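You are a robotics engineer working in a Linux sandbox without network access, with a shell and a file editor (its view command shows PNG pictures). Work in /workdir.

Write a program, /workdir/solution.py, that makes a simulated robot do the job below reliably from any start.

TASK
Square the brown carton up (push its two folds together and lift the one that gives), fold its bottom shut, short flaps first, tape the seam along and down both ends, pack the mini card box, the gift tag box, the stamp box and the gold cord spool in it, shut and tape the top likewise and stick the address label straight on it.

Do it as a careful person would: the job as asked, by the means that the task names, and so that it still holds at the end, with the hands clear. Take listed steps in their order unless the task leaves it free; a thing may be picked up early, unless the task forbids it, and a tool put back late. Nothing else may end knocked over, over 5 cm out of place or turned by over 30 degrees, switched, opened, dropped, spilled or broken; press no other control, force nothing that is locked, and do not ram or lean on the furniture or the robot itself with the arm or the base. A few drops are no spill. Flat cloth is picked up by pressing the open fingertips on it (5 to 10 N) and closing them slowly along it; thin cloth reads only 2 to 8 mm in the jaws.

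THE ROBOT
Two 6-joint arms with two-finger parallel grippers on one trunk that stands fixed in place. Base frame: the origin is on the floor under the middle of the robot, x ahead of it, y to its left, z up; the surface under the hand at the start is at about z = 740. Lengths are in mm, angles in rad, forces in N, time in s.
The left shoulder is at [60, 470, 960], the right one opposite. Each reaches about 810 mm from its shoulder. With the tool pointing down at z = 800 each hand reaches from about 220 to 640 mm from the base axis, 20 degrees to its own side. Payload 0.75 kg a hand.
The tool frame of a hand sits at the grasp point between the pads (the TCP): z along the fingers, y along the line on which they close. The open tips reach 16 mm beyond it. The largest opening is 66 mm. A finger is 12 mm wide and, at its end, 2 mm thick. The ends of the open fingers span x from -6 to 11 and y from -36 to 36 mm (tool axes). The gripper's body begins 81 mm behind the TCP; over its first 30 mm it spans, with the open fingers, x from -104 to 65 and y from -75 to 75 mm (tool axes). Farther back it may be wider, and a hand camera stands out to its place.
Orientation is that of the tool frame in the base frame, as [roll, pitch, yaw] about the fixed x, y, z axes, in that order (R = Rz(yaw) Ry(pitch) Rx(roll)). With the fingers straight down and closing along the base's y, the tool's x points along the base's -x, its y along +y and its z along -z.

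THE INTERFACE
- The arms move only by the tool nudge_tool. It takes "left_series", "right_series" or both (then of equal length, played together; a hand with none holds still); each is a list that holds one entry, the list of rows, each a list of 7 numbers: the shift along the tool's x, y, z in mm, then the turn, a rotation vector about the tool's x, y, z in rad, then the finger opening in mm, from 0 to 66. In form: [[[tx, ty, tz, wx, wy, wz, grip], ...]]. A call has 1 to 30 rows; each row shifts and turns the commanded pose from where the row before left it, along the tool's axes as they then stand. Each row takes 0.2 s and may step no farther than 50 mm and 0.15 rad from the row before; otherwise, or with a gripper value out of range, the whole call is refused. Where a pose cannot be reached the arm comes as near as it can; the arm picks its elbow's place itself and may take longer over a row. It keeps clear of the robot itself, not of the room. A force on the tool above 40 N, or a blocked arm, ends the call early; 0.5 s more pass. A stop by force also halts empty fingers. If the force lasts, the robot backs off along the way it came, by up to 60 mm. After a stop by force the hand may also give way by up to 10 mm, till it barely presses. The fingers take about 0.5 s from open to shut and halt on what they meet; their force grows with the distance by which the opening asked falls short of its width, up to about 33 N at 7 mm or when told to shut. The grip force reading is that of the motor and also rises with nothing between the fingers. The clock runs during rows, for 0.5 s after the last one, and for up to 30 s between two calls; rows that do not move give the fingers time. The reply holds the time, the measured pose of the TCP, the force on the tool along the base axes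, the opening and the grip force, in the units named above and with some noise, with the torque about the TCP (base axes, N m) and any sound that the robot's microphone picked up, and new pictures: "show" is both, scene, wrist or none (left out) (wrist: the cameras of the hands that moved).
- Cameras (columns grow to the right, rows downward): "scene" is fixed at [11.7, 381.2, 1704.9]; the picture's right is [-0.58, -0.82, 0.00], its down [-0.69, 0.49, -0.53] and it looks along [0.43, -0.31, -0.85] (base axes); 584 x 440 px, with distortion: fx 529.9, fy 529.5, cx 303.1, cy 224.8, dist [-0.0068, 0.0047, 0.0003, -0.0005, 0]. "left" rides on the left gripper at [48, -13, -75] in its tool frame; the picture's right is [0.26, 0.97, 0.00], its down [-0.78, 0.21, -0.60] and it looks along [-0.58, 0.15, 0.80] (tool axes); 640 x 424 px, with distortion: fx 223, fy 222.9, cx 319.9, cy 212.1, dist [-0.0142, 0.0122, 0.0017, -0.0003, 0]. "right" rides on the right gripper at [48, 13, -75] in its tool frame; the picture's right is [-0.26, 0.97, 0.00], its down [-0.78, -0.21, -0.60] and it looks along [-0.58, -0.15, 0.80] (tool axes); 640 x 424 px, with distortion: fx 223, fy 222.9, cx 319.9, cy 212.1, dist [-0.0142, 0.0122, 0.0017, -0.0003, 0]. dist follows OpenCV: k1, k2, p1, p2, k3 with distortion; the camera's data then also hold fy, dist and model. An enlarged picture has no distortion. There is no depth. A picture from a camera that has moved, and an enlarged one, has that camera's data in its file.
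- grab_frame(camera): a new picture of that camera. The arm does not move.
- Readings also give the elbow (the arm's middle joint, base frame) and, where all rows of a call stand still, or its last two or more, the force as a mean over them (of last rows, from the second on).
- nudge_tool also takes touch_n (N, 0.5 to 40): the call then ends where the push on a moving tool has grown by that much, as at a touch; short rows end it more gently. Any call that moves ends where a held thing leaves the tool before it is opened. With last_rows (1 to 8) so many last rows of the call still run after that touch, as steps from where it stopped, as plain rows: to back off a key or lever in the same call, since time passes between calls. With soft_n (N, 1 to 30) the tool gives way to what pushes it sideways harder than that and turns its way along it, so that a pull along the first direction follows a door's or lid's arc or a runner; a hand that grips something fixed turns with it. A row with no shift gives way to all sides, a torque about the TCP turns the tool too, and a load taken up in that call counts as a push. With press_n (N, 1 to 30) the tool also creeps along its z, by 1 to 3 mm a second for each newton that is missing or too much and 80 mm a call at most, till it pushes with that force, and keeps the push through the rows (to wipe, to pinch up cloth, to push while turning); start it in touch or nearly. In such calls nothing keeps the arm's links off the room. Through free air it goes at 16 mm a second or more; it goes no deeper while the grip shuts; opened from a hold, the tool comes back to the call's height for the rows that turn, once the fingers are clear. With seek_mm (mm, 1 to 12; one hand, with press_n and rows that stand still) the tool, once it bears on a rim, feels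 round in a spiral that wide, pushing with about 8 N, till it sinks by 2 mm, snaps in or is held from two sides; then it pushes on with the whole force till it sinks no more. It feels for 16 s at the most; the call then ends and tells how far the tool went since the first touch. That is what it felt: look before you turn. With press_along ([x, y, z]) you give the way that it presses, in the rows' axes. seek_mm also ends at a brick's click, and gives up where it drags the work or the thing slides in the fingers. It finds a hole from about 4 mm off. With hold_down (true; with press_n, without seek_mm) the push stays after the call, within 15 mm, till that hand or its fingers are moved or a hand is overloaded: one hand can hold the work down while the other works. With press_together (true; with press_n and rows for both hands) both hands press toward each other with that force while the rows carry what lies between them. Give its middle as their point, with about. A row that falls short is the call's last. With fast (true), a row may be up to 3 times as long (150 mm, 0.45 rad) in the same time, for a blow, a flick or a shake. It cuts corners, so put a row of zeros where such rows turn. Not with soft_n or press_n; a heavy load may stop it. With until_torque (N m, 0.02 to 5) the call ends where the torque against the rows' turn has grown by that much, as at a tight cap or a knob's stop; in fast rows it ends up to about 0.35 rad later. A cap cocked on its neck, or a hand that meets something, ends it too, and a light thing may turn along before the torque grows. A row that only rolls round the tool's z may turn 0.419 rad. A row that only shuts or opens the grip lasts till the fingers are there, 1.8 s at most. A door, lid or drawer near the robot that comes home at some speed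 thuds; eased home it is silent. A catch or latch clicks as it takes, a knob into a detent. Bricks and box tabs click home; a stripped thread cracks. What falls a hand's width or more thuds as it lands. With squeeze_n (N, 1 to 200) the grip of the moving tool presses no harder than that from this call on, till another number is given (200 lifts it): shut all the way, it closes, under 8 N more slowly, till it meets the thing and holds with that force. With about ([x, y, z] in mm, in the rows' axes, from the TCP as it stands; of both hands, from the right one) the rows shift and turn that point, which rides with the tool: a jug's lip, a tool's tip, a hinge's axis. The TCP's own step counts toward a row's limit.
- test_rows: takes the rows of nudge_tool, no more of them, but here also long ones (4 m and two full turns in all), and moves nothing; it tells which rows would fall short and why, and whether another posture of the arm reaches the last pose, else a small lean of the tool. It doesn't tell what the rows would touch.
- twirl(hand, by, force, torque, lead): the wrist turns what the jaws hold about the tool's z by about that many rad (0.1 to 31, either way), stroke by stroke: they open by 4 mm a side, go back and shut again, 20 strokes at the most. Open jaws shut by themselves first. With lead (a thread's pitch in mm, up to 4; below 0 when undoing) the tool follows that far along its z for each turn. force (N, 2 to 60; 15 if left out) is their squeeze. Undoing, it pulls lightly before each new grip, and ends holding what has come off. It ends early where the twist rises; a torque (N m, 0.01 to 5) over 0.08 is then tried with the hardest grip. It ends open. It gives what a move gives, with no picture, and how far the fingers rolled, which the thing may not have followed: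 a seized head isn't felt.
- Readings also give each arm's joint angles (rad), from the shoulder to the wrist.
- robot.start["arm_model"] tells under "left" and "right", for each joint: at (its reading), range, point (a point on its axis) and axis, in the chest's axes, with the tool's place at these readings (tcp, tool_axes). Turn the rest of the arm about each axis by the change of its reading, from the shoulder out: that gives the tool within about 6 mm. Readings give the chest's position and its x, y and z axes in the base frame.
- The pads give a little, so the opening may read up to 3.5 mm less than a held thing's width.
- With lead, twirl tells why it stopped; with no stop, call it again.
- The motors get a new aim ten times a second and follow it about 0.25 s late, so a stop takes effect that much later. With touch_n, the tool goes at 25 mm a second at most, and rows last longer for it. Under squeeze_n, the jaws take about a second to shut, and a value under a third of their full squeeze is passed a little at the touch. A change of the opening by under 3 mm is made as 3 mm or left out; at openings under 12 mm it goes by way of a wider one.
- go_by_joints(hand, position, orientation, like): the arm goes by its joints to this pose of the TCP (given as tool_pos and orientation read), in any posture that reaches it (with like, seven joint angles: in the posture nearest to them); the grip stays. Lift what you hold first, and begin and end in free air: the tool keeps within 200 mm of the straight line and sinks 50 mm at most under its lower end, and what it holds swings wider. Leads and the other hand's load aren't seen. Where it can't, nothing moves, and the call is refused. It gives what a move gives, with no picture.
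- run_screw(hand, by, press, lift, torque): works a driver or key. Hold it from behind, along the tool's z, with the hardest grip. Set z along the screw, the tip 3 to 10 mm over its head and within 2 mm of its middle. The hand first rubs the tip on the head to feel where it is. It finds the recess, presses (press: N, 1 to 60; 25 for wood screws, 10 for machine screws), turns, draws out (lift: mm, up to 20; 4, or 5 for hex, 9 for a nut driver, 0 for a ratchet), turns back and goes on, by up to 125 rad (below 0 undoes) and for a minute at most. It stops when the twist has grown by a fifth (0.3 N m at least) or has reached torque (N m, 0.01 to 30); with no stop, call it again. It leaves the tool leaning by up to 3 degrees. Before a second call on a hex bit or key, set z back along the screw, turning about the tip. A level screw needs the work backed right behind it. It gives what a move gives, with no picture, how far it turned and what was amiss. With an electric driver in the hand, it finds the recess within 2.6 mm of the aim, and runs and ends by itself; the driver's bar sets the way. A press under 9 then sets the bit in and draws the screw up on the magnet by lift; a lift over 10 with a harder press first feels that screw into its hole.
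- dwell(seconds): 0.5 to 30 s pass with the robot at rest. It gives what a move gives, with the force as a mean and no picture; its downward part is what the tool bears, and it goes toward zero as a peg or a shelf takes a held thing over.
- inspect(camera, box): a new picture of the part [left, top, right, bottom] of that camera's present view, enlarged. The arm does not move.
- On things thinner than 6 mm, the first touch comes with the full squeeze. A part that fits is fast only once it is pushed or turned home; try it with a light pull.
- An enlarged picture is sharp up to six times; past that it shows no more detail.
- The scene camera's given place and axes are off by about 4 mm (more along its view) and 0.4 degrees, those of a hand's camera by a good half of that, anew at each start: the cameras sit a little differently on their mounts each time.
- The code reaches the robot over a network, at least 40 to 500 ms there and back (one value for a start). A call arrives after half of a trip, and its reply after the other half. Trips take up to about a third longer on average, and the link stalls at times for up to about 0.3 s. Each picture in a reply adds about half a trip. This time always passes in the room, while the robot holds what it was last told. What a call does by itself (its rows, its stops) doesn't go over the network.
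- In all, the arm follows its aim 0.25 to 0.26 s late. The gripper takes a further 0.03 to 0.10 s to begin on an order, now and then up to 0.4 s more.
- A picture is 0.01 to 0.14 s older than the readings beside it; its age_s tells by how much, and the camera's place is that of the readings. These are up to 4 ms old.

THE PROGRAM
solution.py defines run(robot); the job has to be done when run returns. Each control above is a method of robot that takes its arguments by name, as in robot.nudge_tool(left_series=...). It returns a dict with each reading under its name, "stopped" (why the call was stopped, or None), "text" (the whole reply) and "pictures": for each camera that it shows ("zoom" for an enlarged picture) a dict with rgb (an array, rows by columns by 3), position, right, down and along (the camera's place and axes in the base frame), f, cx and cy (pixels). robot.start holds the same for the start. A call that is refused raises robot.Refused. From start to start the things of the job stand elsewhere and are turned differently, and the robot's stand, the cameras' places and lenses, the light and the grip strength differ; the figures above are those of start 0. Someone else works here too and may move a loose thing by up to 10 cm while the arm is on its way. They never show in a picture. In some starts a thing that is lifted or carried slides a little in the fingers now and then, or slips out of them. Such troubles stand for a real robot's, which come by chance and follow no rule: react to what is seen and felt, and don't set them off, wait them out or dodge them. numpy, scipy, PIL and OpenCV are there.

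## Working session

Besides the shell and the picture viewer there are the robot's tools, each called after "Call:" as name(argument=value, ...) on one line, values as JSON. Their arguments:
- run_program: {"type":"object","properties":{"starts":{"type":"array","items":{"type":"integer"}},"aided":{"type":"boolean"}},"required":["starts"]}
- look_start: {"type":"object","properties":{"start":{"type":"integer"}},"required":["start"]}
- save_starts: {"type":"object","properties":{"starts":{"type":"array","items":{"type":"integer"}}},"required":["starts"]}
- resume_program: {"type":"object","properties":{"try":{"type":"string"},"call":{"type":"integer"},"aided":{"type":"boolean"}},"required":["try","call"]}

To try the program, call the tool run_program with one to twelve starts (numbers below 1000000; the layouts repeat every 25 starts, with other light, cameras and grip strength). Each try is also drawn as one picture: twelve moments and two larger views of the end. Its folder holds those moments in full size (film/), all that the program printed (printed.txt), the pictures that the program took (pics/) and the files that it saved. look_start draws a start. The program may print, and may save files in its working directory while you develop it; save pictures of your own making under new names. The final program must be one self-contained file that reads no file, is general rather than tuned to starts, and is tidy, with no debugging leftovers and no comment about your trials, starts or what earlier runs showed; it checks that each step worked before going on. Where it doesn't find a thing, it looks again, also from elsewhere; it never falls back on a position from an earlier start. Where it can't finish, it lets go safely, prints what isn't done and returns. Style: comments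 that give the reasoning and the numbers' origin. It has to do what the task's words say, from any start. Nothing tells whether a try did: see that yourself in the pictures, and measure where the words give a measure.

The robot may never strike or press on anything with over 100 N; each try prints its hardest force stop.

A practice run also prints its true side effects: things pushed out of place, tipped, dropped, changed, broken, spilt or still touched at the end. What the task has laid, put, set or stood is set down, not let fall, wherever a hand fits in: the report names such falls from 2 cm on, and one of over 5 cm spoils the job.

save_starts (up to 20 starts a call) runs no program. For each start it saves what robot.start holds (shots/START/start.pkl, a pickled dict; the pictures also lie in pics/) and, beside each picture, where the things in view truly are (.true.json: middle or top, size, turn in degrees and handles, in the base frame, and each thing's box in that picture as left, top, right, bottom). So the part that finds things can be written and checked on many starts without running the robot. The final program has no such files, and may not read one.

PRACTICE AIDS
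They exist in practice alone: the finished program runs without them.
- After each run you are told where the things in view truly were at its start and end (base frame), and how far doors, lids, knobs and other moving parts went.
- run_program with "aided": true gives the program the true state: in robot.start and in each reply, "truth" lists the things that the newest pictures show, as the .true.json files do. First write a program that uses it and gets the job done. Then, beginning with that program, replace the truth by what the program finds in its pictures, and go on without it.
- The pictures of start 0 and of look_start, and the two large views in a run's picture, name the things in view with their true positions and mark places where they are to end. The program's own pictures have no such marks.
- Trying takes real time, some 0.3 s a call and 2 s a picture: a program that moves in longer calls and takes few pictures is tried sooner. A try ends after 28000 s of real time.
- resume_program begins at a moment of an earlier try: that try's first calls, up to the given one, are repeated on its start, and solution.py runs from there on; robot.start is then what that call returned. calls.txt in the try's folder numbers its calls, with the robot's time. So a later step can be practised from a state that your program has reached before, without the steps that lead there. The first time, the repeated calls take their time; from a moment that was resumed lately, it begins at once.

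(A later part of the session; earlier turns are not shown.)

```bash
cd /workdir && sed -n 1,283p src/h_job.py
```

```text
# ---------------------------------------------------------------------------
# The job.
# ---------------------------------------------------------------------------
TRIES = 5                       # of each step
HOLD_DOWN = 20.0                # N that keep a push on a flap (6 N, 195 mm up) from sliding or tipping the carton
SPRING_BACK = 0.585             # a flap that is let go keeps this share of the angle at which it was held
CREASED = SPRING_BACK * 90      # degrees to which a flap springs back from shut
CARRY = 15.0                    # mm by which the empty carton is lifted to be moved; dragged, the open tube would shear
EMPTY = 12.0                    # jaws nearer than this hold neither the gun's handle (21 mm) nor any of the goods
GUN_MASS, GUN_ON_NOSE = 0.45, 0.25      # kg that the hand bears, in the air and while the gun's nose rests on the table
TAPING_PLACE = (420, -10), -35  # the carton's middle and bearing at which the right arm gets the gun all round it
ROCK = 20 * DEG                 # rolled this far, one corner of a 12 mm fingertip levers the other out of the board
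PUSH_REACH = 62.0               # mm from a flap's fold to the fingertips that push it
# Opening the carton: skew, distance of the fingertip from the fold that stays down, and elevation of the fingers
# (degrees, mm, degrees). The walls spring back by a third, so they are pushed on to 138 degrees.
SWEEP = np.array([[0, 148, 55], [10, 147, 53], [20, 146, 50], [35, 143, 44], [50, 140, 38], [65, 138, 33],
                  [80, 138, 30], [92, 136, 30], [104, 134, 30], [116, 132, 30], [127, 130, 30], [138, 128, 30]], float)


def flap_torque(wall, degrees):
    """N mm that a flap's fold takes when it is slowly bent by this much from its rest."""
    return (42.0, 58.0)[wall % 2] * np.sign(degrees) * min(abs(degrees), 100) ** 0.5


def pinning(C, R, y=-128.5, z=BOARD + 1.5):
    """The shut fingertips on the near edge of the flat carton, whose floor frame is C."""
    return tip_pose(at(C, [22, y, z]), R)


def lifting(C, choice, pressed=False):
    """Tool poses that take the lower finger of the open hand under the right fold, and on through the sweep."""
    place, steep, bearing, side = choice
    poses = []
    for skew, r, elevation in SWEEP:
        elevation = (elevation + steep * max(0, 1 - skew / 50)) * DEG
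        z = C[:3, :3] @ (np.cos(elevation) * level(np.pi - bearing * DEG) - np.sin(elevation) * Z)
        r = r if pressed else max(r, 166 - skew / 8)
        point = [LONG / 2, place, 0 if pressed else 3] + ry(-skew * DEG) @ [r, 0, -BOARD * np.sin(skew * DEG)]
        poses.append(tip_pose(at(C, point), axes(z, y=side * Z)) @ pose([0, side * OPEN / 2, 0]))
    return poses


def pinching(frame, pitch, slant, side):
    """Tool pose for the label in this frame: the pads dip toward its free end and come in at a slant (degrees)."""
    return frame @ turn_about(PINCH, pitch * DEG * Y) @ tip_pose(PINCH, axes(level(slant * DEG), y=side * Z))


def label_place(S, slant):
    """The label's frame on the right long flap, along the seam, so turned that the hand comes from the right."""
    return S @ pose([0, -LABEL[1] / 2, 0], rz(np.pi * (slant < 0))) @ pose(-LABEL[0] / 2 * X)


def laying(S, pitch, slant, side):
    """Tool poses that bring the label's free end down and then go round it. They end 16 mm up, with the label curving
    down to the flap in an arc, and 4 mm of slack."""
    p, free = pitch * DEG, LABEL[0] - PINCH[0]
    flat = free - 16 * (p - np.sin(p)) / (1 - np.cos(p)) - 4
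    arc = np.linspace([free, p + 0.75 * DROOP * np.cos(p)], [np.hypot(flat, 16), np.arctan2(16, flat)], 4)
    return [pinching(label_place(S, slant) @ pose([free - r * np.cos(a), 0, r * np.sin(a) + up]), pitch, slant, side)
            for (r, a), up in zip([arc[0], *arc], (30, 0, 0, 0, 0))]


def dabbing(L, R, spots):
    """Tool poses with the fingertips on these spots of the label in the frame L."""
    return [tip_pose(at(L, [*spot, 0]), R) for spot in spots]


# What a hand holds: the arm, the thing's name, its frames on the way up from its place, and the jaws' opening there.
Held = namedtuple("Held", "arm name way opening")


class Workplace:
    """Where things are, how to look at them and how to get about between them."""

    def __init__(self, robot):
        self.rig = Rig(robot)
        self.carton = self.last_seen = None     # the carton as it should be now, and as it was at the last look
        self.places = {}                        # frames of the other things
        # Boxes to keep clear of. The robot's own stand and its arms' feet are as the scene camera shows them.
        feet = [box(pose(y * Y), [0, -98, 0], [158, 98, 945]) for y in (-470, 470)]
        self.things = {"table": [box(HERE, [-300, -1500, TABLE - 200], [1500, 1500, TABLE])],
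                       "stand": [box(HERE, [-300, -640, 0], [186, 640, 844])] + feet}
        self.goods = list(GOODS)                # those that are not packed yet
        self.held = self.grip = None            # grip is the tool's pose in the held thing's frame
        self.gun_home = None                    # where the gun belongs while it is in use
        self.strips = [0, 0]                    # of tape that have run off whole, onto the bottom and the top
        self.label_plan, self.label_laid, self.done = None, False, False

    # -- Getting about ------------------------------------------------------

    def scene(self, carton=None, without=(), more=(), other=None, stubs=()):
        """What an arm has to keep clear of; other is (hand, pose or None) for the other arm."""
        carton = carton or self.carton
        boxes = [b for name, some in self.things.items() if name not in without for b in some] + list(more)
        if carton is not None and "carton" not in without:
            boxes += carton.boxes(stubs)
        if other is not None:
            arm = self.rig.arms[other[0]]
            other = arm_balls(arm, arm.aim_q if other[1] is None else arm.solve(other[1]))
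        return Obstacles(boxes, other)

    def pick(self, hand, options, path, scenes, what, width=0.0, steady=True):
        _, choice = choose(self.rig.arms[hand], options, path, scenes, width, steady=steady)
        if choice is None:
            raise Trouble("the %s hand has no room to %s" % (hand, what))
        NOTE("pick", what, hand, _, choice)
        if _ > 3: WHY(self.rig.arms[hand], path(choice), scenes, width)
        return choice

    def travel(self, rest=0, **poses):
        """Bring the hands to these poses by free ways: both at once, unless they would meet."""
        rig = self.rig
        goals = {h: rig.arms[h].solve(T) for h, T in poses.items()}
        if len(goals) == 2:
            joints = rig.rows_of(rest, **{h: route(rig.arms[h], q, self.scene()) for h, q in goals.items()})
            (a, radii_a, _), (b, radii_b, _) = (arm_balls(rig.arms[h], joints[h]) for h in HANDS)
            apart = np.array([(cdist(p, q) - radii_a[:, None] - radii_b).min() for p, q in zip(a, b)])
            if apart.min() > min(40, apart[0] - 1, apart[-1] - 1):
                return self.ran(rig.play(joints))
        for h, q in goals.items():
            way = route(rig.arms[h], q, self.scene(other=(opposite(h), None)))
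            self.ran(rig.play(rig.rows_of(rest, **{h: way})))

    def ran(self, through):
        if not through:
            raise Trouble("a move did not run through")

    def move(self, **how):
        self.ran(self.rig.move(**how))

    def approach(self, **poses):
        """Travel to just behind these poses, make sure that the carton is still there, then go in along the fingers."""
        self.travel(rest=1, **{h: T @ pose(-55 * Z) for h, T in poses.items()})
        self.confirm()
        self.move(speed=100, rest=1, **poses)

    def withdraw(self, **distances):
        """Draw the hands back along their fingers."""
        self.move(speed=80, **{h: shifted(arm.aim, within_reach(arm, arm.aim, -distances[h] * arm.aim[:3, 2]))
                               for h, arm in self.rig.arms.items() if h in distances})

    def spots(self, wanted, cartons):
        """Costs and places near the wanted one, best first: cartons(place), the states on the way there, are to keep
        clear of the other things."""
        others = self.scene(without=("table", "stand", "carton"), more=placed(self.places["tape gun"], [GUN_HAND_ROOM]))
        places = [(wanted[0] + x, wanted[1] + y) for x in (-20, 0, 20) for y in range(-60, 81, 10)]

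        def cost(place):
            room = min(others.distance(c.outline()).min() for c in cartons(place))
            return np.linalg.norm(np.subtract(place, wanted) / [25, 40]) + max(0.0, 22 - room) / 3

        return sorted((cost(place), place) for place in places)

    # -- Looking ------------------------------------------------------------

    def vantage(self, hand, target, bearing, elevation=46, distance=410):
        """Tool pose whose camera sees the target past the fingers, from about this bearing and elevation (degrees)."""
        arm = self.rig.arms[hand]

        def viewing(choice):
            b, e, roll = choice
            return [gaze(arm, target + distance * skyward(b, e), target, -17 * DEG, roll * DEG)]

        options = [((b / 25) ** 2 + (e / 12) ** 2 + (roll / 50) ** 2, (bearing + b, elevation + e, roll))
                   for b in range(-40, 41, 10) for e in (-10, 0, 10) for roll in range(-60, 61, 20)]
        scene = self.scene(other=(opposite(hand), None) if self.held else None)     # a laden hand does not make way
        return viewing(self.pick(hand, options, viewing, scene, "look", OPEN))[0]

    def look_from(self, **poses):
        """Travel to these poses and open the fingers, which then hide less."""
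        self.travel(**poses)
        self.rig.fingers(rows=3, **dict.fromkeys(poses, OPEN))

    def sights(self, cameras, points, around=0.0):
        """Pictures that show these points and the table around them."""
        points = np.vstack([points + around * level(a) for a in np.arange(4) * np.pi / 2])
        return [Sight(self.rig.look(name, points), self.rig.arms.values()) for name in cameras]

    def screens(self, *without):
        """What may hide a thing from a camera."""
        boxes = [b for name in self.places if name not in without + ("tray",) for b in self.things.get(name, [])]
        return boxes + (self.carton.boxes() if self.carton and "carton" not in without else [])

    def corners(self, *names):
        return box_corners([b for name in names for b in placed(self.places[name], THINGS[name].bulk)])

    def locate(self, hand, names, reaches=(30, 150, 320, 320)):
        """Look for things where they were last seen; then ever farther around, and from other sides."""
        names, side = list(names), self.rig.arms[hand].chain.side
        for reach, bearing in zip(reaches, (165, 165, 115, 215)):
            points = self.corners(*names)
            self.look_from(**{hand: self.vantage(hand, points.mean(0), bearing * side, 62, min(300 + reach, 480))})
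            sights = self.sights((hand, "scene"), points, reach - 20)
            for name in list(names):
                T, thing = self.places[name], THINGS[name]
                guess = pose([*T[:2, 3], TABLE + thing.height], rz(heading(T[:3, 0])))
                T = find(sights, thing, guess, self.screens(*names), reach)
                if T is not None:
                    self.places[name], self.things[name] = T, placed(T, thing.bulk)
                    names.remove(name)
            if not names:
                return
        raise Trouble("the cameras do not find the " + " or the ".join(names))

    def unmoved(self, name, sights):
        """The exact frame of a thing that a hand is about to touch. Someone may have moved it since the last look."""
        if name == "carton":
            thing, T, step = self.carton.thing(), pose(self.carton.T[:3, 3]), 12.0
        else:
            thing, T, step = THINGS[name], self.places[name], 6.0
        for reach, turns in ((0, [0]), (110, [-12, 0, 12])):
            F, share, _ = match(sights, thing._replace(turns=turns), T, self.screens(name), reach, step)
            if share > SURE:
                break
        NOTE("unmoved", name, share, np.round(F[:3, 3] - T[:3, 3]), gap(F, T)[1] / DEG)
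        if share < GONE or gap(F, T) @ np.array([1, 80]) > 15:      # the open jaws leave about 15 mm on each side
            raise Trouble("the %s has moved" % name)
        return F

    def confirm(self):
        self.unmoved("carton", self.sights(CAMERAS, self.carton.outline()))

    def seek_carton(self, reach=140):
        """Search for the carton in what the cameras show now. Tells whether it was found."""
        sights = self.sights(CAMERAS, self.carton.outline(), reach)
        likely = list(dict.fromkeys([self.carton, self.last_seen or self.carton]))
        for guesses in (likely, likely + [mishap for carton in likely for mishap in carton.mishaps()]):
            carton, _, share = search_carton(sights, guesses, self.screens("carton"), reach)
            NOTE("seek", share)
            if share > FOUND + 0.08 * (guesses is likely):
                self.carton = self.last_seen = carton
                return True
        return False

    def see_carton(self, right=(-112,)):
        """Measure the carton, with the free hands up and out at their sides; right is the right hand's vantage.

        Returns what the cameras see from there.
        """
        hands = [h for h in HANDS if not (self.held and self.held.arm.name == h)]
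        for round_ in (0, 0, 35, -25):
            target = self.carton.middle() + 35 * self.carton.T[:3, 2]
            places = {"left": (112 + round_,), "right": (right[0] - round_, *right[1:])}
            self.look_from(**{h: self.vantage(h, target, *places[h]) for h in hands})
            sights = self.sights(CAMERAS, self.carton.outline())
            carton, _, share = fit_carton(sights, self.carton, self.screens("carton"))
            NOTE("fit", _, share)
            if share > FOUND:
                self.carton = self.last_seen = carton
                return sights
            self.seek_carton()
        raise Trouble("the cameras do not find the carton")

    def survey(self):
        """Calibrate, and find everything: the flat carton in the middle, and the supplies on each arm's side of it."""
        rig, self.places = self.rig, {}
        leaflet, views, tracks = calibrate(rig)
        self.things["leaflet"] = [leaflet]
        # The searches begin in the middle of the hands' reach, and cover all of it.
        self.carton = lying_carton(pose([450, 50, TABLE], rz(-np.pi / 2)), FLAT)
        for bearing, elevation, distance, reach in ((125, 55, 500, 200), (155, 45, 380, 20), (90, 50, 400, 20)):
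            self.look_from(**{h: self.vantage(h, self.carton.middle(), bearing * arm.chain.side, elevation, distance)
                              for h, arm in rig.arms.items()})
            sights = self.sights(CAMERAS, self.carton.outline(), reach)
            carton, _, share = search_carton(sights, [self.carton], [], reach)
            if share < FOUND:
                raise Trouble("the cameras do not find the carton")
            self.carton = lying_carton(carton.floor(), FLAT)
            tracks = np.vstack([tracks, carton_tracks(sights, self.carton) + [len(tracks), len(views), 0, 0, 0, 0]])
            views += [sight.view for sight in sights]
        adjust(rig, views, tracks)
        for hand, names in (("left", ["tray"]), ("right", ["tape gun", "label feeder"])):
            self.places.update(dict.fromkeys(names, pose([470, 340 * rig.arms[hand].chain.side, TABLE])))
            self.locate(hand, names, [300] * 4)
        self.places.update(dict.fromkeys(GOODS, self.places["tray"]))
        self.locate("left", GOODS, (140, 220, 320, 320))
        # What stands behind the feeder and the gun is no part of the job; the hands just stay high there.
        corner = [self.corners("label feeder")[:, 0].max() + 15, self.corners("tape gun")[:, 1].min() - 15, TABLE]
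        self.things["rest"] = [box(pose(corner), [0, 0, 0], [400, -400, 110])]
        self.see_carton()
```

```bash
cd /workdir && sed -n 795,1273p src/h_job.py
```

```text
class Packing(Folding):
    """The steps in which a hand brings something to the carton: the tape, the goods and the label."""

    # -- Taking up and putting back -----------------------------------------

    def grasp(self, arm, name, take, grip, way, squeeze):
        """Grip a thing at the tool pose `take`; way has the tool poses that lead up from where it belongs."""
        rig = self.rig
        for T, speed in ((take @ pose(-30 * Z), 150), (take, 60)):
            self.move(speed=speed, rest=1, **{arm.name: T})
            rig.settle(arm.name)
        self.held, self.grip = Held(arm, name, [T @ inv(grip) for T in way], arm.grip), grip
        del self.things[name]
        rig.fingers(squeeze=squeeze, rows=6, **{arm.name: 0})
        self.feel()

    def feel(self):
        if self.held.arm.width < EMPTY:
            raise Trouble("the %s is not in the hand" % self.held.name)

    def carry(self, balls):
        self.held.arm.carried = np.c_[at(inv(self.grip), balls[:, :3]), balls[:, 3:]]

    def forget_held(self):
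        """Till the next look, the thing is taken to lie in its old place."""
        arm, name, *_ = self.held
        self.held = arm.load = arm.carried = None
        if name in self.places:
            self.things[name] = placed(self.places[name], THINGS[name].bulk)

    def put_back(self):
        """Set the held thing down in its place, by the way that it came."""
        arm, _, way, opening = self.held
        poses = [F @ self.grip for F in way]
        self.travel(**{arm.name: poses[-1]})
        self.move(speed=80, spin=0.4, **{arm.name: poses[-2]})
        arm.load = arm.load and (GUN_ON_NOSE, arm.load[1])
        self.move(speed=80, spin=0.4, rest=1, **{arm.name: poses[-3::-1]})
        self.forget_held()
        self.rig.fingers(**{arm.name: opening})
        self.withdraw(**{arm.name: 90})

    # -- Tape ---------------------------------------------------------------

    def plan_gun(self, G, tilts=(0, -5, -10)):
        """The grip's tilt, and tool poses that tip the gun, which lies in the frame G, up over its nose and lift it."""
        nose = at(G, [5, -8, -GUN_HEIGHT])

        def raising(choice, shares=(0.33, 0.65)):
            tilt, lean, elevation, veer = choice
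            upright = rotvec(gun_pose(Z, elevation, rz(veer * DEG) @ -G[:3, 0])[:3, :3] @ G[:3, :3].T)
            poses = [turn_about(nose, upright * s) @ G @ gun_grip(tilt) for s in (*shares, 1)]
            lying = G @ turn_about([0, 31, -10], lean * DEG * X) @ gun_grip(tilt)
            return [lying] + poses[:-1] + [shifted(poses[-1], [-20, 0, 110])]

        options = [(abs(tilt) / 15 + lean / 5 + abs(rise - 45) / 40 + abs(veer + 15) / 50, (tilt, lean, rise, veer))
                   for tilt in tilts for lean in range(2, 15) for rise in (45, 60) for veer in (0, -15, -30)]
        choice = self.pick("right", options, raising, self.scene(without=["tape gun"]), "take up the tape gun", 22.0)
        return choice[0], raising(choice, np.linspace(0.02 * choice[1], 0.65, 10))

    def bend_wrist(self, flipped):
        """High above the table, let the right wrist go over to its other posture."""
        arm = self.rig.right
        if arm.flipped != flipped:
            T = pose([400, -380, 1080], axes([0.2, 0.5, -0.8], y=Y if flipped else -Y))
            self.travel(right=T)
            q = arm.chain.inverse(T @ pose(R=rz(np.pi)), flip=flipped)
            self.ran(any(self.rig.jump("right", q) and np.abs(arm.q - q).max() < 0.15 for _ in range(3)))

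    def take_gun(self):
        """Take the gun up by its handle. Only with the wrist bent backward can the arm take it round the carton."""
        arm = self.rig.right
        arm.grip = 44
        self.bend_wrist(True)
        self.travel(rest=2, right=self.plan_gun(self.places["tape gun"])[1][0] @ pose(-90 * Z))
        G = self.unmoved("tape gun", self.sights(["right"], self.corners("tape gun")))
        # If the gun slipped out in an earlier attempt, it is still to go back to where it lay before that.
        self.places["tape gun"] = self.gun_home = G if self.gun_home is None else self.gun_home
        tilt, poses = self.plan_gun(G)
        grip, homeward = gun_grip(tilt), self.plan_gun(self.gun_home, [tilt])[1]
        self.travel(right=poses[0] @ pose(-90 * Z))
        self.grasp(arm, "tape gun", poses[0], grip, homeward, 200)      # the full squeeze
        middle = at(inv(grip), GUN_MIDDLE)
        arm.load = (GUN_ON_NOSE, middle)
        self.move(right=poses[1:-1], speed=80, spin=0.4, rest=1)
        arm.load = (GUN_MASS, middle)
        self.carry(gun_balls())
        self.move(right=poses[-1], speed=80, spin=0.4, rest=1)
        self.feel()

    def see_held_gun(self):
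        """Measure how the gun sits in the hand, and where the carton has been pushed to."""
        arm, gun = self.rig.right, THINGS["tape gun"]
        self.feel()

        def slipped(x):
            return arm.now @ inv(self.grip) @ moved(pose(GUN_HELD), x) @ pose(-GUN_HELD)

        bulk = placed(arm.now @ inv(self.grip), gun.bulk)
        sights = self.sights(CAMERAS, box_corners(bulk[:5]))
        x, _, share = fit(sights, lambda x: placed(slipped(x), gun.solids), [8, 3, 4, 1.5, 4, 4], self.carton.boxes())
        NOTE("held gun", share, np.round(x, 1))
        if share < FOUND:
            raise Trouble("the tape gun has slipped in the hand")
        self.grip, carton = inv(slipped(x)) @ arm.now, self.carton
        screens = placed(slipped(x), gun.bulk) + self.screens("carton")
        spread = [6, 6, 0.5, 0.1, 0.1, 2]       # it can only have slid on the table
        x, _, share = fit(sights, lambda x: carton.but(T=moved(carton.T, x)).boxes(), spread, screens, 12.0)
        if share > SURE:
            self.carton = carton.but(T=moved(carton.T, x))

    def seam_frame(self):
        """Frame on the middle of the shut end, with x along the seam and away from the robot."""
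        T = self.carton.T
        return pose(T[:3, 3] + (WALL_HALF[1] + BOARD) * Z, axes(Z, x=T[:3, 0] * np.sign(T[0, 0])))

    def gun_aim(self, along, up, elevation, push_along=0.0, push_up=0.0):
        """The aim that has the roller's middle at this place of the seam frame, pushing with this force."""
        S = self.seam_frame()
        G = gun_pose(at(S, [along, 0, up]), elevation, -S[:3, 0])
        force = S[:3, :3] @ [push_along, 0, push_up]
        # Beyond 0.4 N m the handle prises the jaws apart, and the gun turns in them by 25 degrees for each N m.
        held = at(G, GUN_HELD)
        torque = G[:3, 2] @ (np.cross(G[:3, 3] - held, -force) + np.cross(at(G, GUN_MIDDLE) - held, -4.4 * Z)) / 1000
        T = G @ turn_about(GUN_HELD, -np.sign(torque) * max(0.0, abs(torque) - 0.4) * 25 * DEG * Z) @ self.grip
        return self.rig.right.pressing(T, force, at(inv(T), G[:3, 3]))

    def tape(self):
        """Tape the seam in one strip: up the far wall, along the top toward the robot, and down the near wall.

        The tape takes only where the roller presses within 12 mm of the seam, and is then heard to rip off its roll.
        Every push shifts the gun a little in the jaws, so it is measured anew before each stretch. The roller goes
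        round the edges in the air, where it cannot hook behind them. A stop on the way is given as gun_aim takes it;
        the tape takes from 3 N on, and the handle's elevations are those that keep the roll clear of the carton.
        """
        rig, left = self.rig, self.rig.left
        wall = LONG / 2 + BOARD + ROLLER

        def go(*stops, speed=40):
            self.move(right=[self.gun_aim(*stop) for stop in stops], speed=speed, rest=1)

        def measure(*stops):
            go(*stops)
            self.see_held_gun()

        def aim(*stops):
            go(*stops, speed=70)
            rig.settle("right")

        def lay(*stops, speed=40, fresh=False):
            rig.heard = ""
            for stop in stops:
                go(stop, speed=speed)
                roller = (inv(self.seam_frame()) @ rig.right.now @ inv(self.grip))[:3, 3]
                NOTE("lay", stop[:2], np.round(roller))
                if abs(roller[0] - stop[0]) > 45 and stop[1] > 0:
                    raise Trouble("the tape gun's roller is caught")
            if "rip" not in rig.heard or "snap" in rig.heard and not fresh:
                raise Trouble("the tape did not run off in one piece")

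        self.travel(right=self.gun_aim(160, 40, 102))
        measure((150, 25, 104))
        measure((145, -20, 108))
        aim((137, -42, 108))
        lay((wall, -42, 108, -4), (wall, -42, 108, -5.8), (wall, -5, 108, -5.8), fresh=True)
        measure((wall, 2, 105, -2.5), (124, 12, 102, -1.5), (118, 22, 102, -0.5), (106, 26, 100))
        aim((98, 19, 100))
        lay((96, ROLLER, 100, 0, -3), (88, ROLLER, 99, 0, -7), (20, ROLLER, 95, 0, -8))
        # The tape holds the flaps now, so the left hand can make way and hold the carton from the side.
        aside = self.seam_frame()[:3, :3] @ [-10, 70, 30]
        self.move(left=[left.now @ pose(-15 * Z), shifted(left.now @ pose(-30 * Z), aside)], speed=80, rest=1)
        measure((20, 20, 90))
        left.grip, S = 0, self.seam_frame()
        R = self.pick("left", stances(S[:3, :3] @ [0, -1, -1], 20), lambda R: [tip_pose(at(S, [30, 55, 2]), R)],
                      self.scene(without=["carton"], other=("right", None)), "hold the carton")
        hold = tip_pose(at(S, [30, 55, 2]), R)
        self.move(left=[hold @ pose(-50 * Z), shifted(hold, 10 * Z), left.pressing(hold, -14 * Z)], speed=100, rest=1)
        aim((26, 19, 90))
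        lay((26, ROLLER, 90, 0, -8), (-40, ROLLER, 80, 0, -8), (-110, ROLLER, 50, 0, -7), speed=60)
        measure((-122, ROLLER, 45, 0, -5), (-145, 10, 35), (-145, -10, 30))
        aim((-136, -25, 30))
        lay((-wall, -25, 30, 3), (-wall, -25, 30, 5.5), (-wall, -43, 30, 5.5))
        # Raising the handle brings the blade onto the tape.
        for elevation in (44, 48, 52, 56, 60, 64):
            go((-wall - (elevation - 44) / 5, -43, elevation, 5))
            if "snap" in rig.heard:
                break
        go((-170, -43, 50), (-170, 60, 60), speed=80)
        # With the push gone, the jaws square the handle again.
        self.grip = pose(self.grip[:3, 3], axes(self.grip[:3, 2] * [1, 0, 1], y=-Y))
        self.move(left=[hold, hold @ pose(-60 * Z)], speed=60)

    def seal(self):
        """Hold the long flaps shut, tape them, put the gun back, and look at the tape."""
        if self.carton.folds[0, [1, 3]].max() < 70 * DEG:
            self.swing(*TAPING_PLACE, slack=2.5)
        self.locate("right", ["tape gun"])
        self.hold_shut()
        self.take_gun()
        self.tape()
        self.put_back()
        self.gun_home = None
        self.bend_wrist(False)
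        self.carton = self.carton.but(taped=True)
        try:
            sights = self.see_carton(right=(-58, 30, 310))     # low and near, so as to see the far wall
            gaps = tape_gaps(sights, self.carton, self.screens("carton"))
        finally:
            self.carton = self.last_seen = self.carton.but(taped=False)
        # Glare can hide the three places on a wall; after two strips that were heard to take, that calls for no third.
        top = self.carton.taped[1]
        self.strips[top] += 1
        if gaps > (1 if self.strips[top] == 1 else 3):
            raise Trouble("the tape does not cover the seam and both ends")
        self.carton = self.carton.but(taped=True)
        self.carton = self.last_seen = self.carton if top else self.carton.upended()

    # -- Goods --------------------------------------------------------------

    def pack(self, name):
        """Set one of the goods down in its corner of the carton."""
        self.face_robot(2.2)
        self.locate("left", [name])
        rig, arm, carton = self.rig, self.rig.left, self.carton
        size, (along, aside, height) = np.array(GOODS[name][0], float), GOODS[name][1]
        near = np.sign(carton.T[:3, 0] @ (arm.chain.shoulder - carton.T[:3, 3]))
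        slot = carton.T @ pose([near * along, aside, BOARD - WALL_HALF[0] + height], rz(np.pi * (near * along < 0)))
        outward = np.sign(near * along * aside)

        def carrying(choice):
            spin, offset, lean, tilt = choice
            grip = tip_pose([offset, 0, size[2] - 15], axes(ry(-lean * DEG) @ -Z, x=X))
            take = self.places[name] @ pose(R=rz(spin * DEG)) @ grip
            # The hand's rail is nearly as wide as the carton, so the hand leans till the rail is in the middle.
            put = slot @ turn_about([0, -outward * size[1] / 2, 0], outward * tilt * DEG * X) @ grip
            return [take, take @ pose(-60 * Z)] + [shifted(put, up * Z) for up in (190 - height, 120, 80, 40, 0)]

        spins, offsets = (range(0, 360, 30), [0]) if size[0] == size[1] else ((0, 180), (-14, 0, 14))
        options = [(abs(offset) / 25 + lean / 60 + abs(tilt - 14) / 10, (spin, offset, lean, tilt))
                   for spin in spins for offset in offsets for lean in (0, 8, 16, 24) for tilt in (10, 14, 18, 22)]
        width = min(OPEN, size[1] + 14)
        scene = self.scene(without=[name, "tray"])
        choice = self.pick("left", options, carrying, scene, "pack the " + name, width, steady=False)
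        self.travel(rest=2, left=carrying(choice)[1])
        self.places[name] = self.unmoved(name, self.sights(["left"], self.corners(name), 15))
        take, _, above, *_, put = carrying(choice)
        way = [shifted(take, up * Z) for up in (0, 25, 70)]
        self.grasp(arm, name, take, inv(self.places[name]) @ take, way, 10)     # gently: the boxes are of thin card
        self.move(left=way[-1], speed=100)
        self.carry(good_balls(size))
        self.travel(left=above)
        rig.settle("left")
        self.confirm()
        self.move(left=shifted(put, 25 * Z), speed=110, rest=1)
        rig.settle("left", tries=1)
        self.feel()
        self.move(left=put, speed=50, rest=1)
        rig.fingers(left=width)
        held, self.held, arm.carried = self.held, None, None
        self.goods.remove(name)
        self.move(left=[shifted(put, 30 * Z), above], speed=120, rest=2)
        if find(self.sights(HANDS, carton.outline()), THINGS[name], slot, carton.boxes(), 40) is None:
            # It was felt in the hand deep in the carton, so it has either come up again or slid off its place.
            rig.fingers(left=0, squeeze=10, rows=6)
            if arm.width > EMPTY:
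                self.held, self.goods = held, [name] + self.goods
                raise Trouble("the %s clings to the hand" % name)
            print("The %s was let go inside the carton, but is not seen in its corner." % name)

    # -- Label --------------------------------------------------------------

    def take_label(self):
        """Pinch the label by the end that sticks out of the feeder, and peel it off upward."""
        self.locate("right", ["label feeder"])
        rig, right, S, label = self.rig, self.rig.right, self.seam_frame(), self.places["label feeder"]
        way = [label @ pose(d) for d in ([0, 0, 0], [12, 0, 50], [15, 0, 140])]

        def taking(pitch, slant, side):
            # Where the feeder stands near the robot, the fingers come at a wide slant, over the label's side edge.
            before = [-25, -slant / 4, 0] if abs(slant) < 50 else [-2, -54 * np.sign(slant), 0]
            return [pinching(F, pitch, slant, side) for F in [label @ pose(before)] + way]

        options = [((pitch / 35) ** 2 + lay / 30 + abs(slant - 45) / 40, (pitch, lay, sense * slant, side))
                   for pitch in (15, 22, 30, 38, 46) for lay in (30, 38, 46) for slant in (15, 30, 45, 52, 60, 66, 72)
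                   for sense in (1, -1) for side in (1, -1)]
        choice = self.pick("right", options, lambda c: taking(c[0], *c[2:]) + laying(S, *c[1:]), self.scene(),
                           "take the label", 12.0, steady=False)
        pitch, self.label_plan = choice[0], choice[1:]
        right.grip = 12 + 2 * PINCH[0] * np.sin(pitch * DEG)
        before, take, *lifted = taking(pitch, *choice[2:])
        self.travel(right=shifted(before, 45 * Z))
        self.move(right=before, speed=60, rest=1)
        rig.settle("right")
        seen = self.unmoved("label feeder", self.sights(("right", "scene"), self.corners("label feeder"), 25))
        # Each of the two looks errs by some 4 mm, so the hand goes by their mean.
        self.move(right=shifted(take, (seen[:3, 3] - label[:3, 3]) / 2), speed=30, rest=1)
        rig.fingers(right=0, squeeze=15, rows=6)
        self.grip = pinching(HERE, 0, *choice[2:])
        self.held = Held(right, "label", [T @ inv(self.grip) for T in [take] + lifted], 12)
        # The robot may take the jerk of peeling for a slip and stop; label_error looks whether the label is still held.
        if not rig.move(right=lifted, speed=50, rest=1):
            self.move(right=lifted[-1], speed=50, rest=1)
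        self.carry(np.array([[x, y, -x / 4, 12, 8] for x in (60, 105) for y in (-30, 30)]))

    def dab(self, arm, poses):
        """Wiping would drag the carton along, so the fingertips press spot after spot."""
        path = []
        for T in poses:
            path += [shifted(T, 7 * Z), arm.pressing(T, -6 * Z), arm.pressing(T, -8 * Z), shifted(T, 7 * Z)]
        self.move(speed=70, **{arm.name: path})

    def label_error(self):
        """The shift and turn along the table that make up for how the label is seen to hang in the hand."""
        right = self.rig.right
        F, droop = right.aim @ inv(self.grip) @ pose(PINCH), DROOP * np.cos(self.label_plan[0] * DEG)

        def hanging(x):
            return hanging_label(F @ moved(HERE, x), droop + x[6] * DEG)

        edges, wanted = hanging(np.zeros(7))
        corners, spread = box_corners(edges), np.array([6, 6, 2, 2, 2, 5, 6])
        # Edge on, it cannot be measured, so the left hand looks first from where it sees most of its face or its back.
        places = (120, 50, 330), (115, 12, 270), (95, 12, 330)
        for place in sorted(places, key=lambda place: -abs(skyward(*place[:2]) @ wanted[:3, 2])):
            self.look_from(left=self.vantage("left", corners.mean(0), *place))
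            sights = self.sights(("left", "scene"), corners, 25)
            fits = [fit(sights, lambda x: hanging(x)[0], wider * spread, [], 10.0) for wider in (1, 2, 3)]
            x, _, share = max(fits, key=lambda found: found[1])
            NOTE("held label", share, np.round(x, 1), unit(self.rig.camera("left")[:3, 3] - F[:3, 3]) @ wanted[:3, 2])
            if share > SURE:
                end = hanging(x)[1]
                return pose(wanted[:3, 3], rz(heading(wanted[:3, 1]) - heading(end[:3, 1]))) @ pose(-end[:3, 3])
        self.forget_held()
        raise Trouble("the label is not in the hand")

    def lay_label(self):
        """Lay the label on, free end first; the left hand presses that end down while the right one lets go."""
        rig, left, right, S = self.rig, self.rig.left, self.rig.right, self.seam_frame()
        L, poses = label_place(S, self.label_plan[1]), laying(S, *self.label_plan)
        self.travel(right=shifted(poses[0], 20 * Z))
        self.move(right=poses[0], speed=50, rest=2)
        rig.settle("right")
        error = self.label_error()
        self.confirm()
        over, *down = [error @ T for T in poses]
        self.move(right=[over] + down, speed=25, rest=1)
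        spots = [(104, 0), (104, 24), (104, -24), (80, 0)]
        self.label_laid = True
        self.forget_held()
        R = self.pick("left", stances(-Z, 40), lambda R: dabbing(L, R, spots),
                      self.scene(without=["carton"], other=("right", None)), "press the label")
        *first, hold = dabbing(L, R, spots)
        left.grip = 0
        self.travel(left=shifted(first[0], 40 * Z))
        self.dab(left, first)
        self.move(left=[shifted(hold, 7 * Z), left.pressing(hold, -7 * Z)], speed=70, rest=1)
        rig.fingers(right=8)
        self.move(right=[shifted(down[-1], L[:3, :3] @ d) for d in ([-25, 0, 2], [-45, 0, 15])], speed=30, rest=1)
        self.move(right=right.aim @ pose(-40 * Z), left=shifted(hold, 60 * Z))

    def see_label(self):
        """The label's frame on the carton."""
        sights, S = self.see_carton(), self.seam_frame()
        L = find(sights, THINGS["label"], label_place(S, 1), [], 80)
        if L is None:
            raise Trouble("the label is not on the carton")
        NOTE("label at", at(inv(S) @ L, LABEL[0] / 2 * X), wrap(2 * heading((inv(S) @ L)[:3, 0])) / 2 / DEG)
        return pose([*L[:2, 3], S[2, 3]], rz(heading(L[:3, 0])))

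    def press_label(self):
        """Press the label on in four rows of spots, two at a time."""
        L, spots = self.see_label(), [(x, 0) for x in np.linspace(107, 7, 8)]
        options = [((lean / 30) ** 2, axes(-Z, y=side * L[:3, 1]) @ ry(lean * DEG))
                   for lean in range(-40, 41, 10) for side in (1, -1)]
        scene = self.scene(without=["carton"])
        plans = [(*choose(arm, options, lambda R: dabbing(L, R, spots[::7]), scene, 56.0), arm)
                 for arm in self.rig.arms.values()]
        _, R, arm = min(plans, key=lambda plan: plan[0])
        if R is None:
            raise Trouble("the hands have no room to press the label on")
        arm.grip = 18
        self.travel(**{arm.name: shifted(dabbing(L, R, spots)[0], 30 * Z)})
        self.dab(arm, dabbing(L, R, spots))
        self.rig.fingers(**{arm.name: 56})
        self.dab(arm, dabbing(L, R, spots[::-1]))
        self.move(**{arm.name: shifted(arm.aim, 40 * Z)})
        askew = wrap(2 * (heading(self.see_label()[:3, 0]) - heading(self.carton.T[:3, 0]))) / 2
        print("The carton is packed, taped and labelled; the label is %.1f degrees off the seam." % abs(askew / DEG))
        self.done = True


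class Job(Packing):
    """The order of the steps, and what to do when one goes wrong."""

    def back_off(self):
        """Take the load off the hands, let go of the carton and draw back from it."""
        rig, scene = self.rig, self.scene()
        if self.held and self.held.name != "label" and self.held.arm.width < EMPTY:
            self.forget_held()
        for arm in rig.arms.values():
            if not (self.held and self.held.arm is arm):
                arm.grip = min(OPEN, arm.width + 14)
        rig.move(speed=60, rest=3, **{h: arm.now for h, arm in rig.arms.items()})
        for h, arm in reversed(rig.arms.items()):
            T, away, up = arm.aim, -70 * arm.aim[:3, 2], 40 * Z
            if arm.load:
                away, up = 25 * unit(((T @ inv(self.grip))[:3, 3] - self.carton.T[:3, 3]) * [1, 1, 0]), 90 * Z
            elif scene.distance(T[:3, 3]) > 90:
                continue
            rig.move(speed=80, **{h: [shifted(T, within_reach(arm, T, shift)) for shift in (away, away + up)]})

    def recover(self, keep=None):
        """After trouble: get clear, see how the carton stands now, and put back what a hand holds, except `keep`."""
        self.back_off()
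        if self.last_seen:
            self.seek_carton()
            if self.held and self.held.name != keep:
                self.put_back()
            self.bend_wrist(False)
            self.see_carton()

    def next_step(self):
        """What the carton, as last seen, needs next: a method and its arguments."""
        if self.last_seen is None:
            return self.survey,
        if self.carton.T[2, 2] < -0.7 and not any(self.carton.taped):
            self.carton = self.carton.upended()     # both ends of the open tube are alike
        carton = self.carton
        folds, upright, (shut, bottom_shut) = carton.folds[0] / DEG, carton.T[2, 2], carton.taped
        if shut:
            return self.press_label if self.label_laid else self.lay_label if self.held else self.take_label,
        if upright < -0.7 and bottom_shut:
            return self.roll,
        if upright < 0.7:
            return self.stand_up if bottom_shut or carton.skew > 78 * DEG else self.square_up,
        if folds[[1, 3]].min() > 35:
            return self.seal,
        # Long flaps wedge on short ones that stand 5 degrees above level; the one over the goods is held down instead.
        short = [(h, wanted > 45) for h, wanted in (("right", 86), ("left", 45 if bottom_shut else 86))
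                 if folds[self.facing(0)[h]] < wanted]
        if not short or folds[[1, 3]].max() > 35:
            return self.crease_long,
        if folds[[1, 3]].max() > -12:
            return self.flare,
        if bottom_shut and self.goods:
            return self.pack, self.goods[0]
        return self.fold_short, *short[0]

    def undone(self):
        taped = self.last_seen.taped if self.last_seen else (False, False)
        parts = [("square the carton up", self.last_seen and abs(self.last_seen.skew / DEG - 90) < 12),
                 ("fold and tape the bottom", taped[1]),
                 *(("pack the " + name, name not in self.goods) for name in GOODS),
                 ("shut and tape the top", taped[0]),
                 ("stick the label on", self.done)]
        return [what for what, done in parts if not done]

    def attempt(self, action, *arguments):
        """Tells whether the action ran through. A ValueError comes from a fit to pictures that show next to nothing."""
        try:
            action(*arguments)
        except (Trouble, ValueError) as trouble:
            print("Trouble: %s." % trouble)
            NOTE(traceback.format_exc() if isinstance(trouble, ValueError) else [f.name for f in traceback.extract_tb(trouble.__traceback__) if f.name != "g"][1:])
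            return False
        return True

    def work(self):
        """Every step ends with a look, and the next is chosen by what was seen; so a failed step is taken again."""
        tries = Counter()
        while not self.done:
            step = self.next_step()
            stage = step, self.last_seen and self.last_seen.taped
            tries[stage] += 1
            recoveries = (self.attempt(self.recover, "label") for _ in range(3))
            if tries[stage] > TRIES or not (self.attempt(*step) or any(recoveries)):
                self.attempt(self.recover)
                print("Not done: %s." % ", ".join(self.undone()))
                return
```

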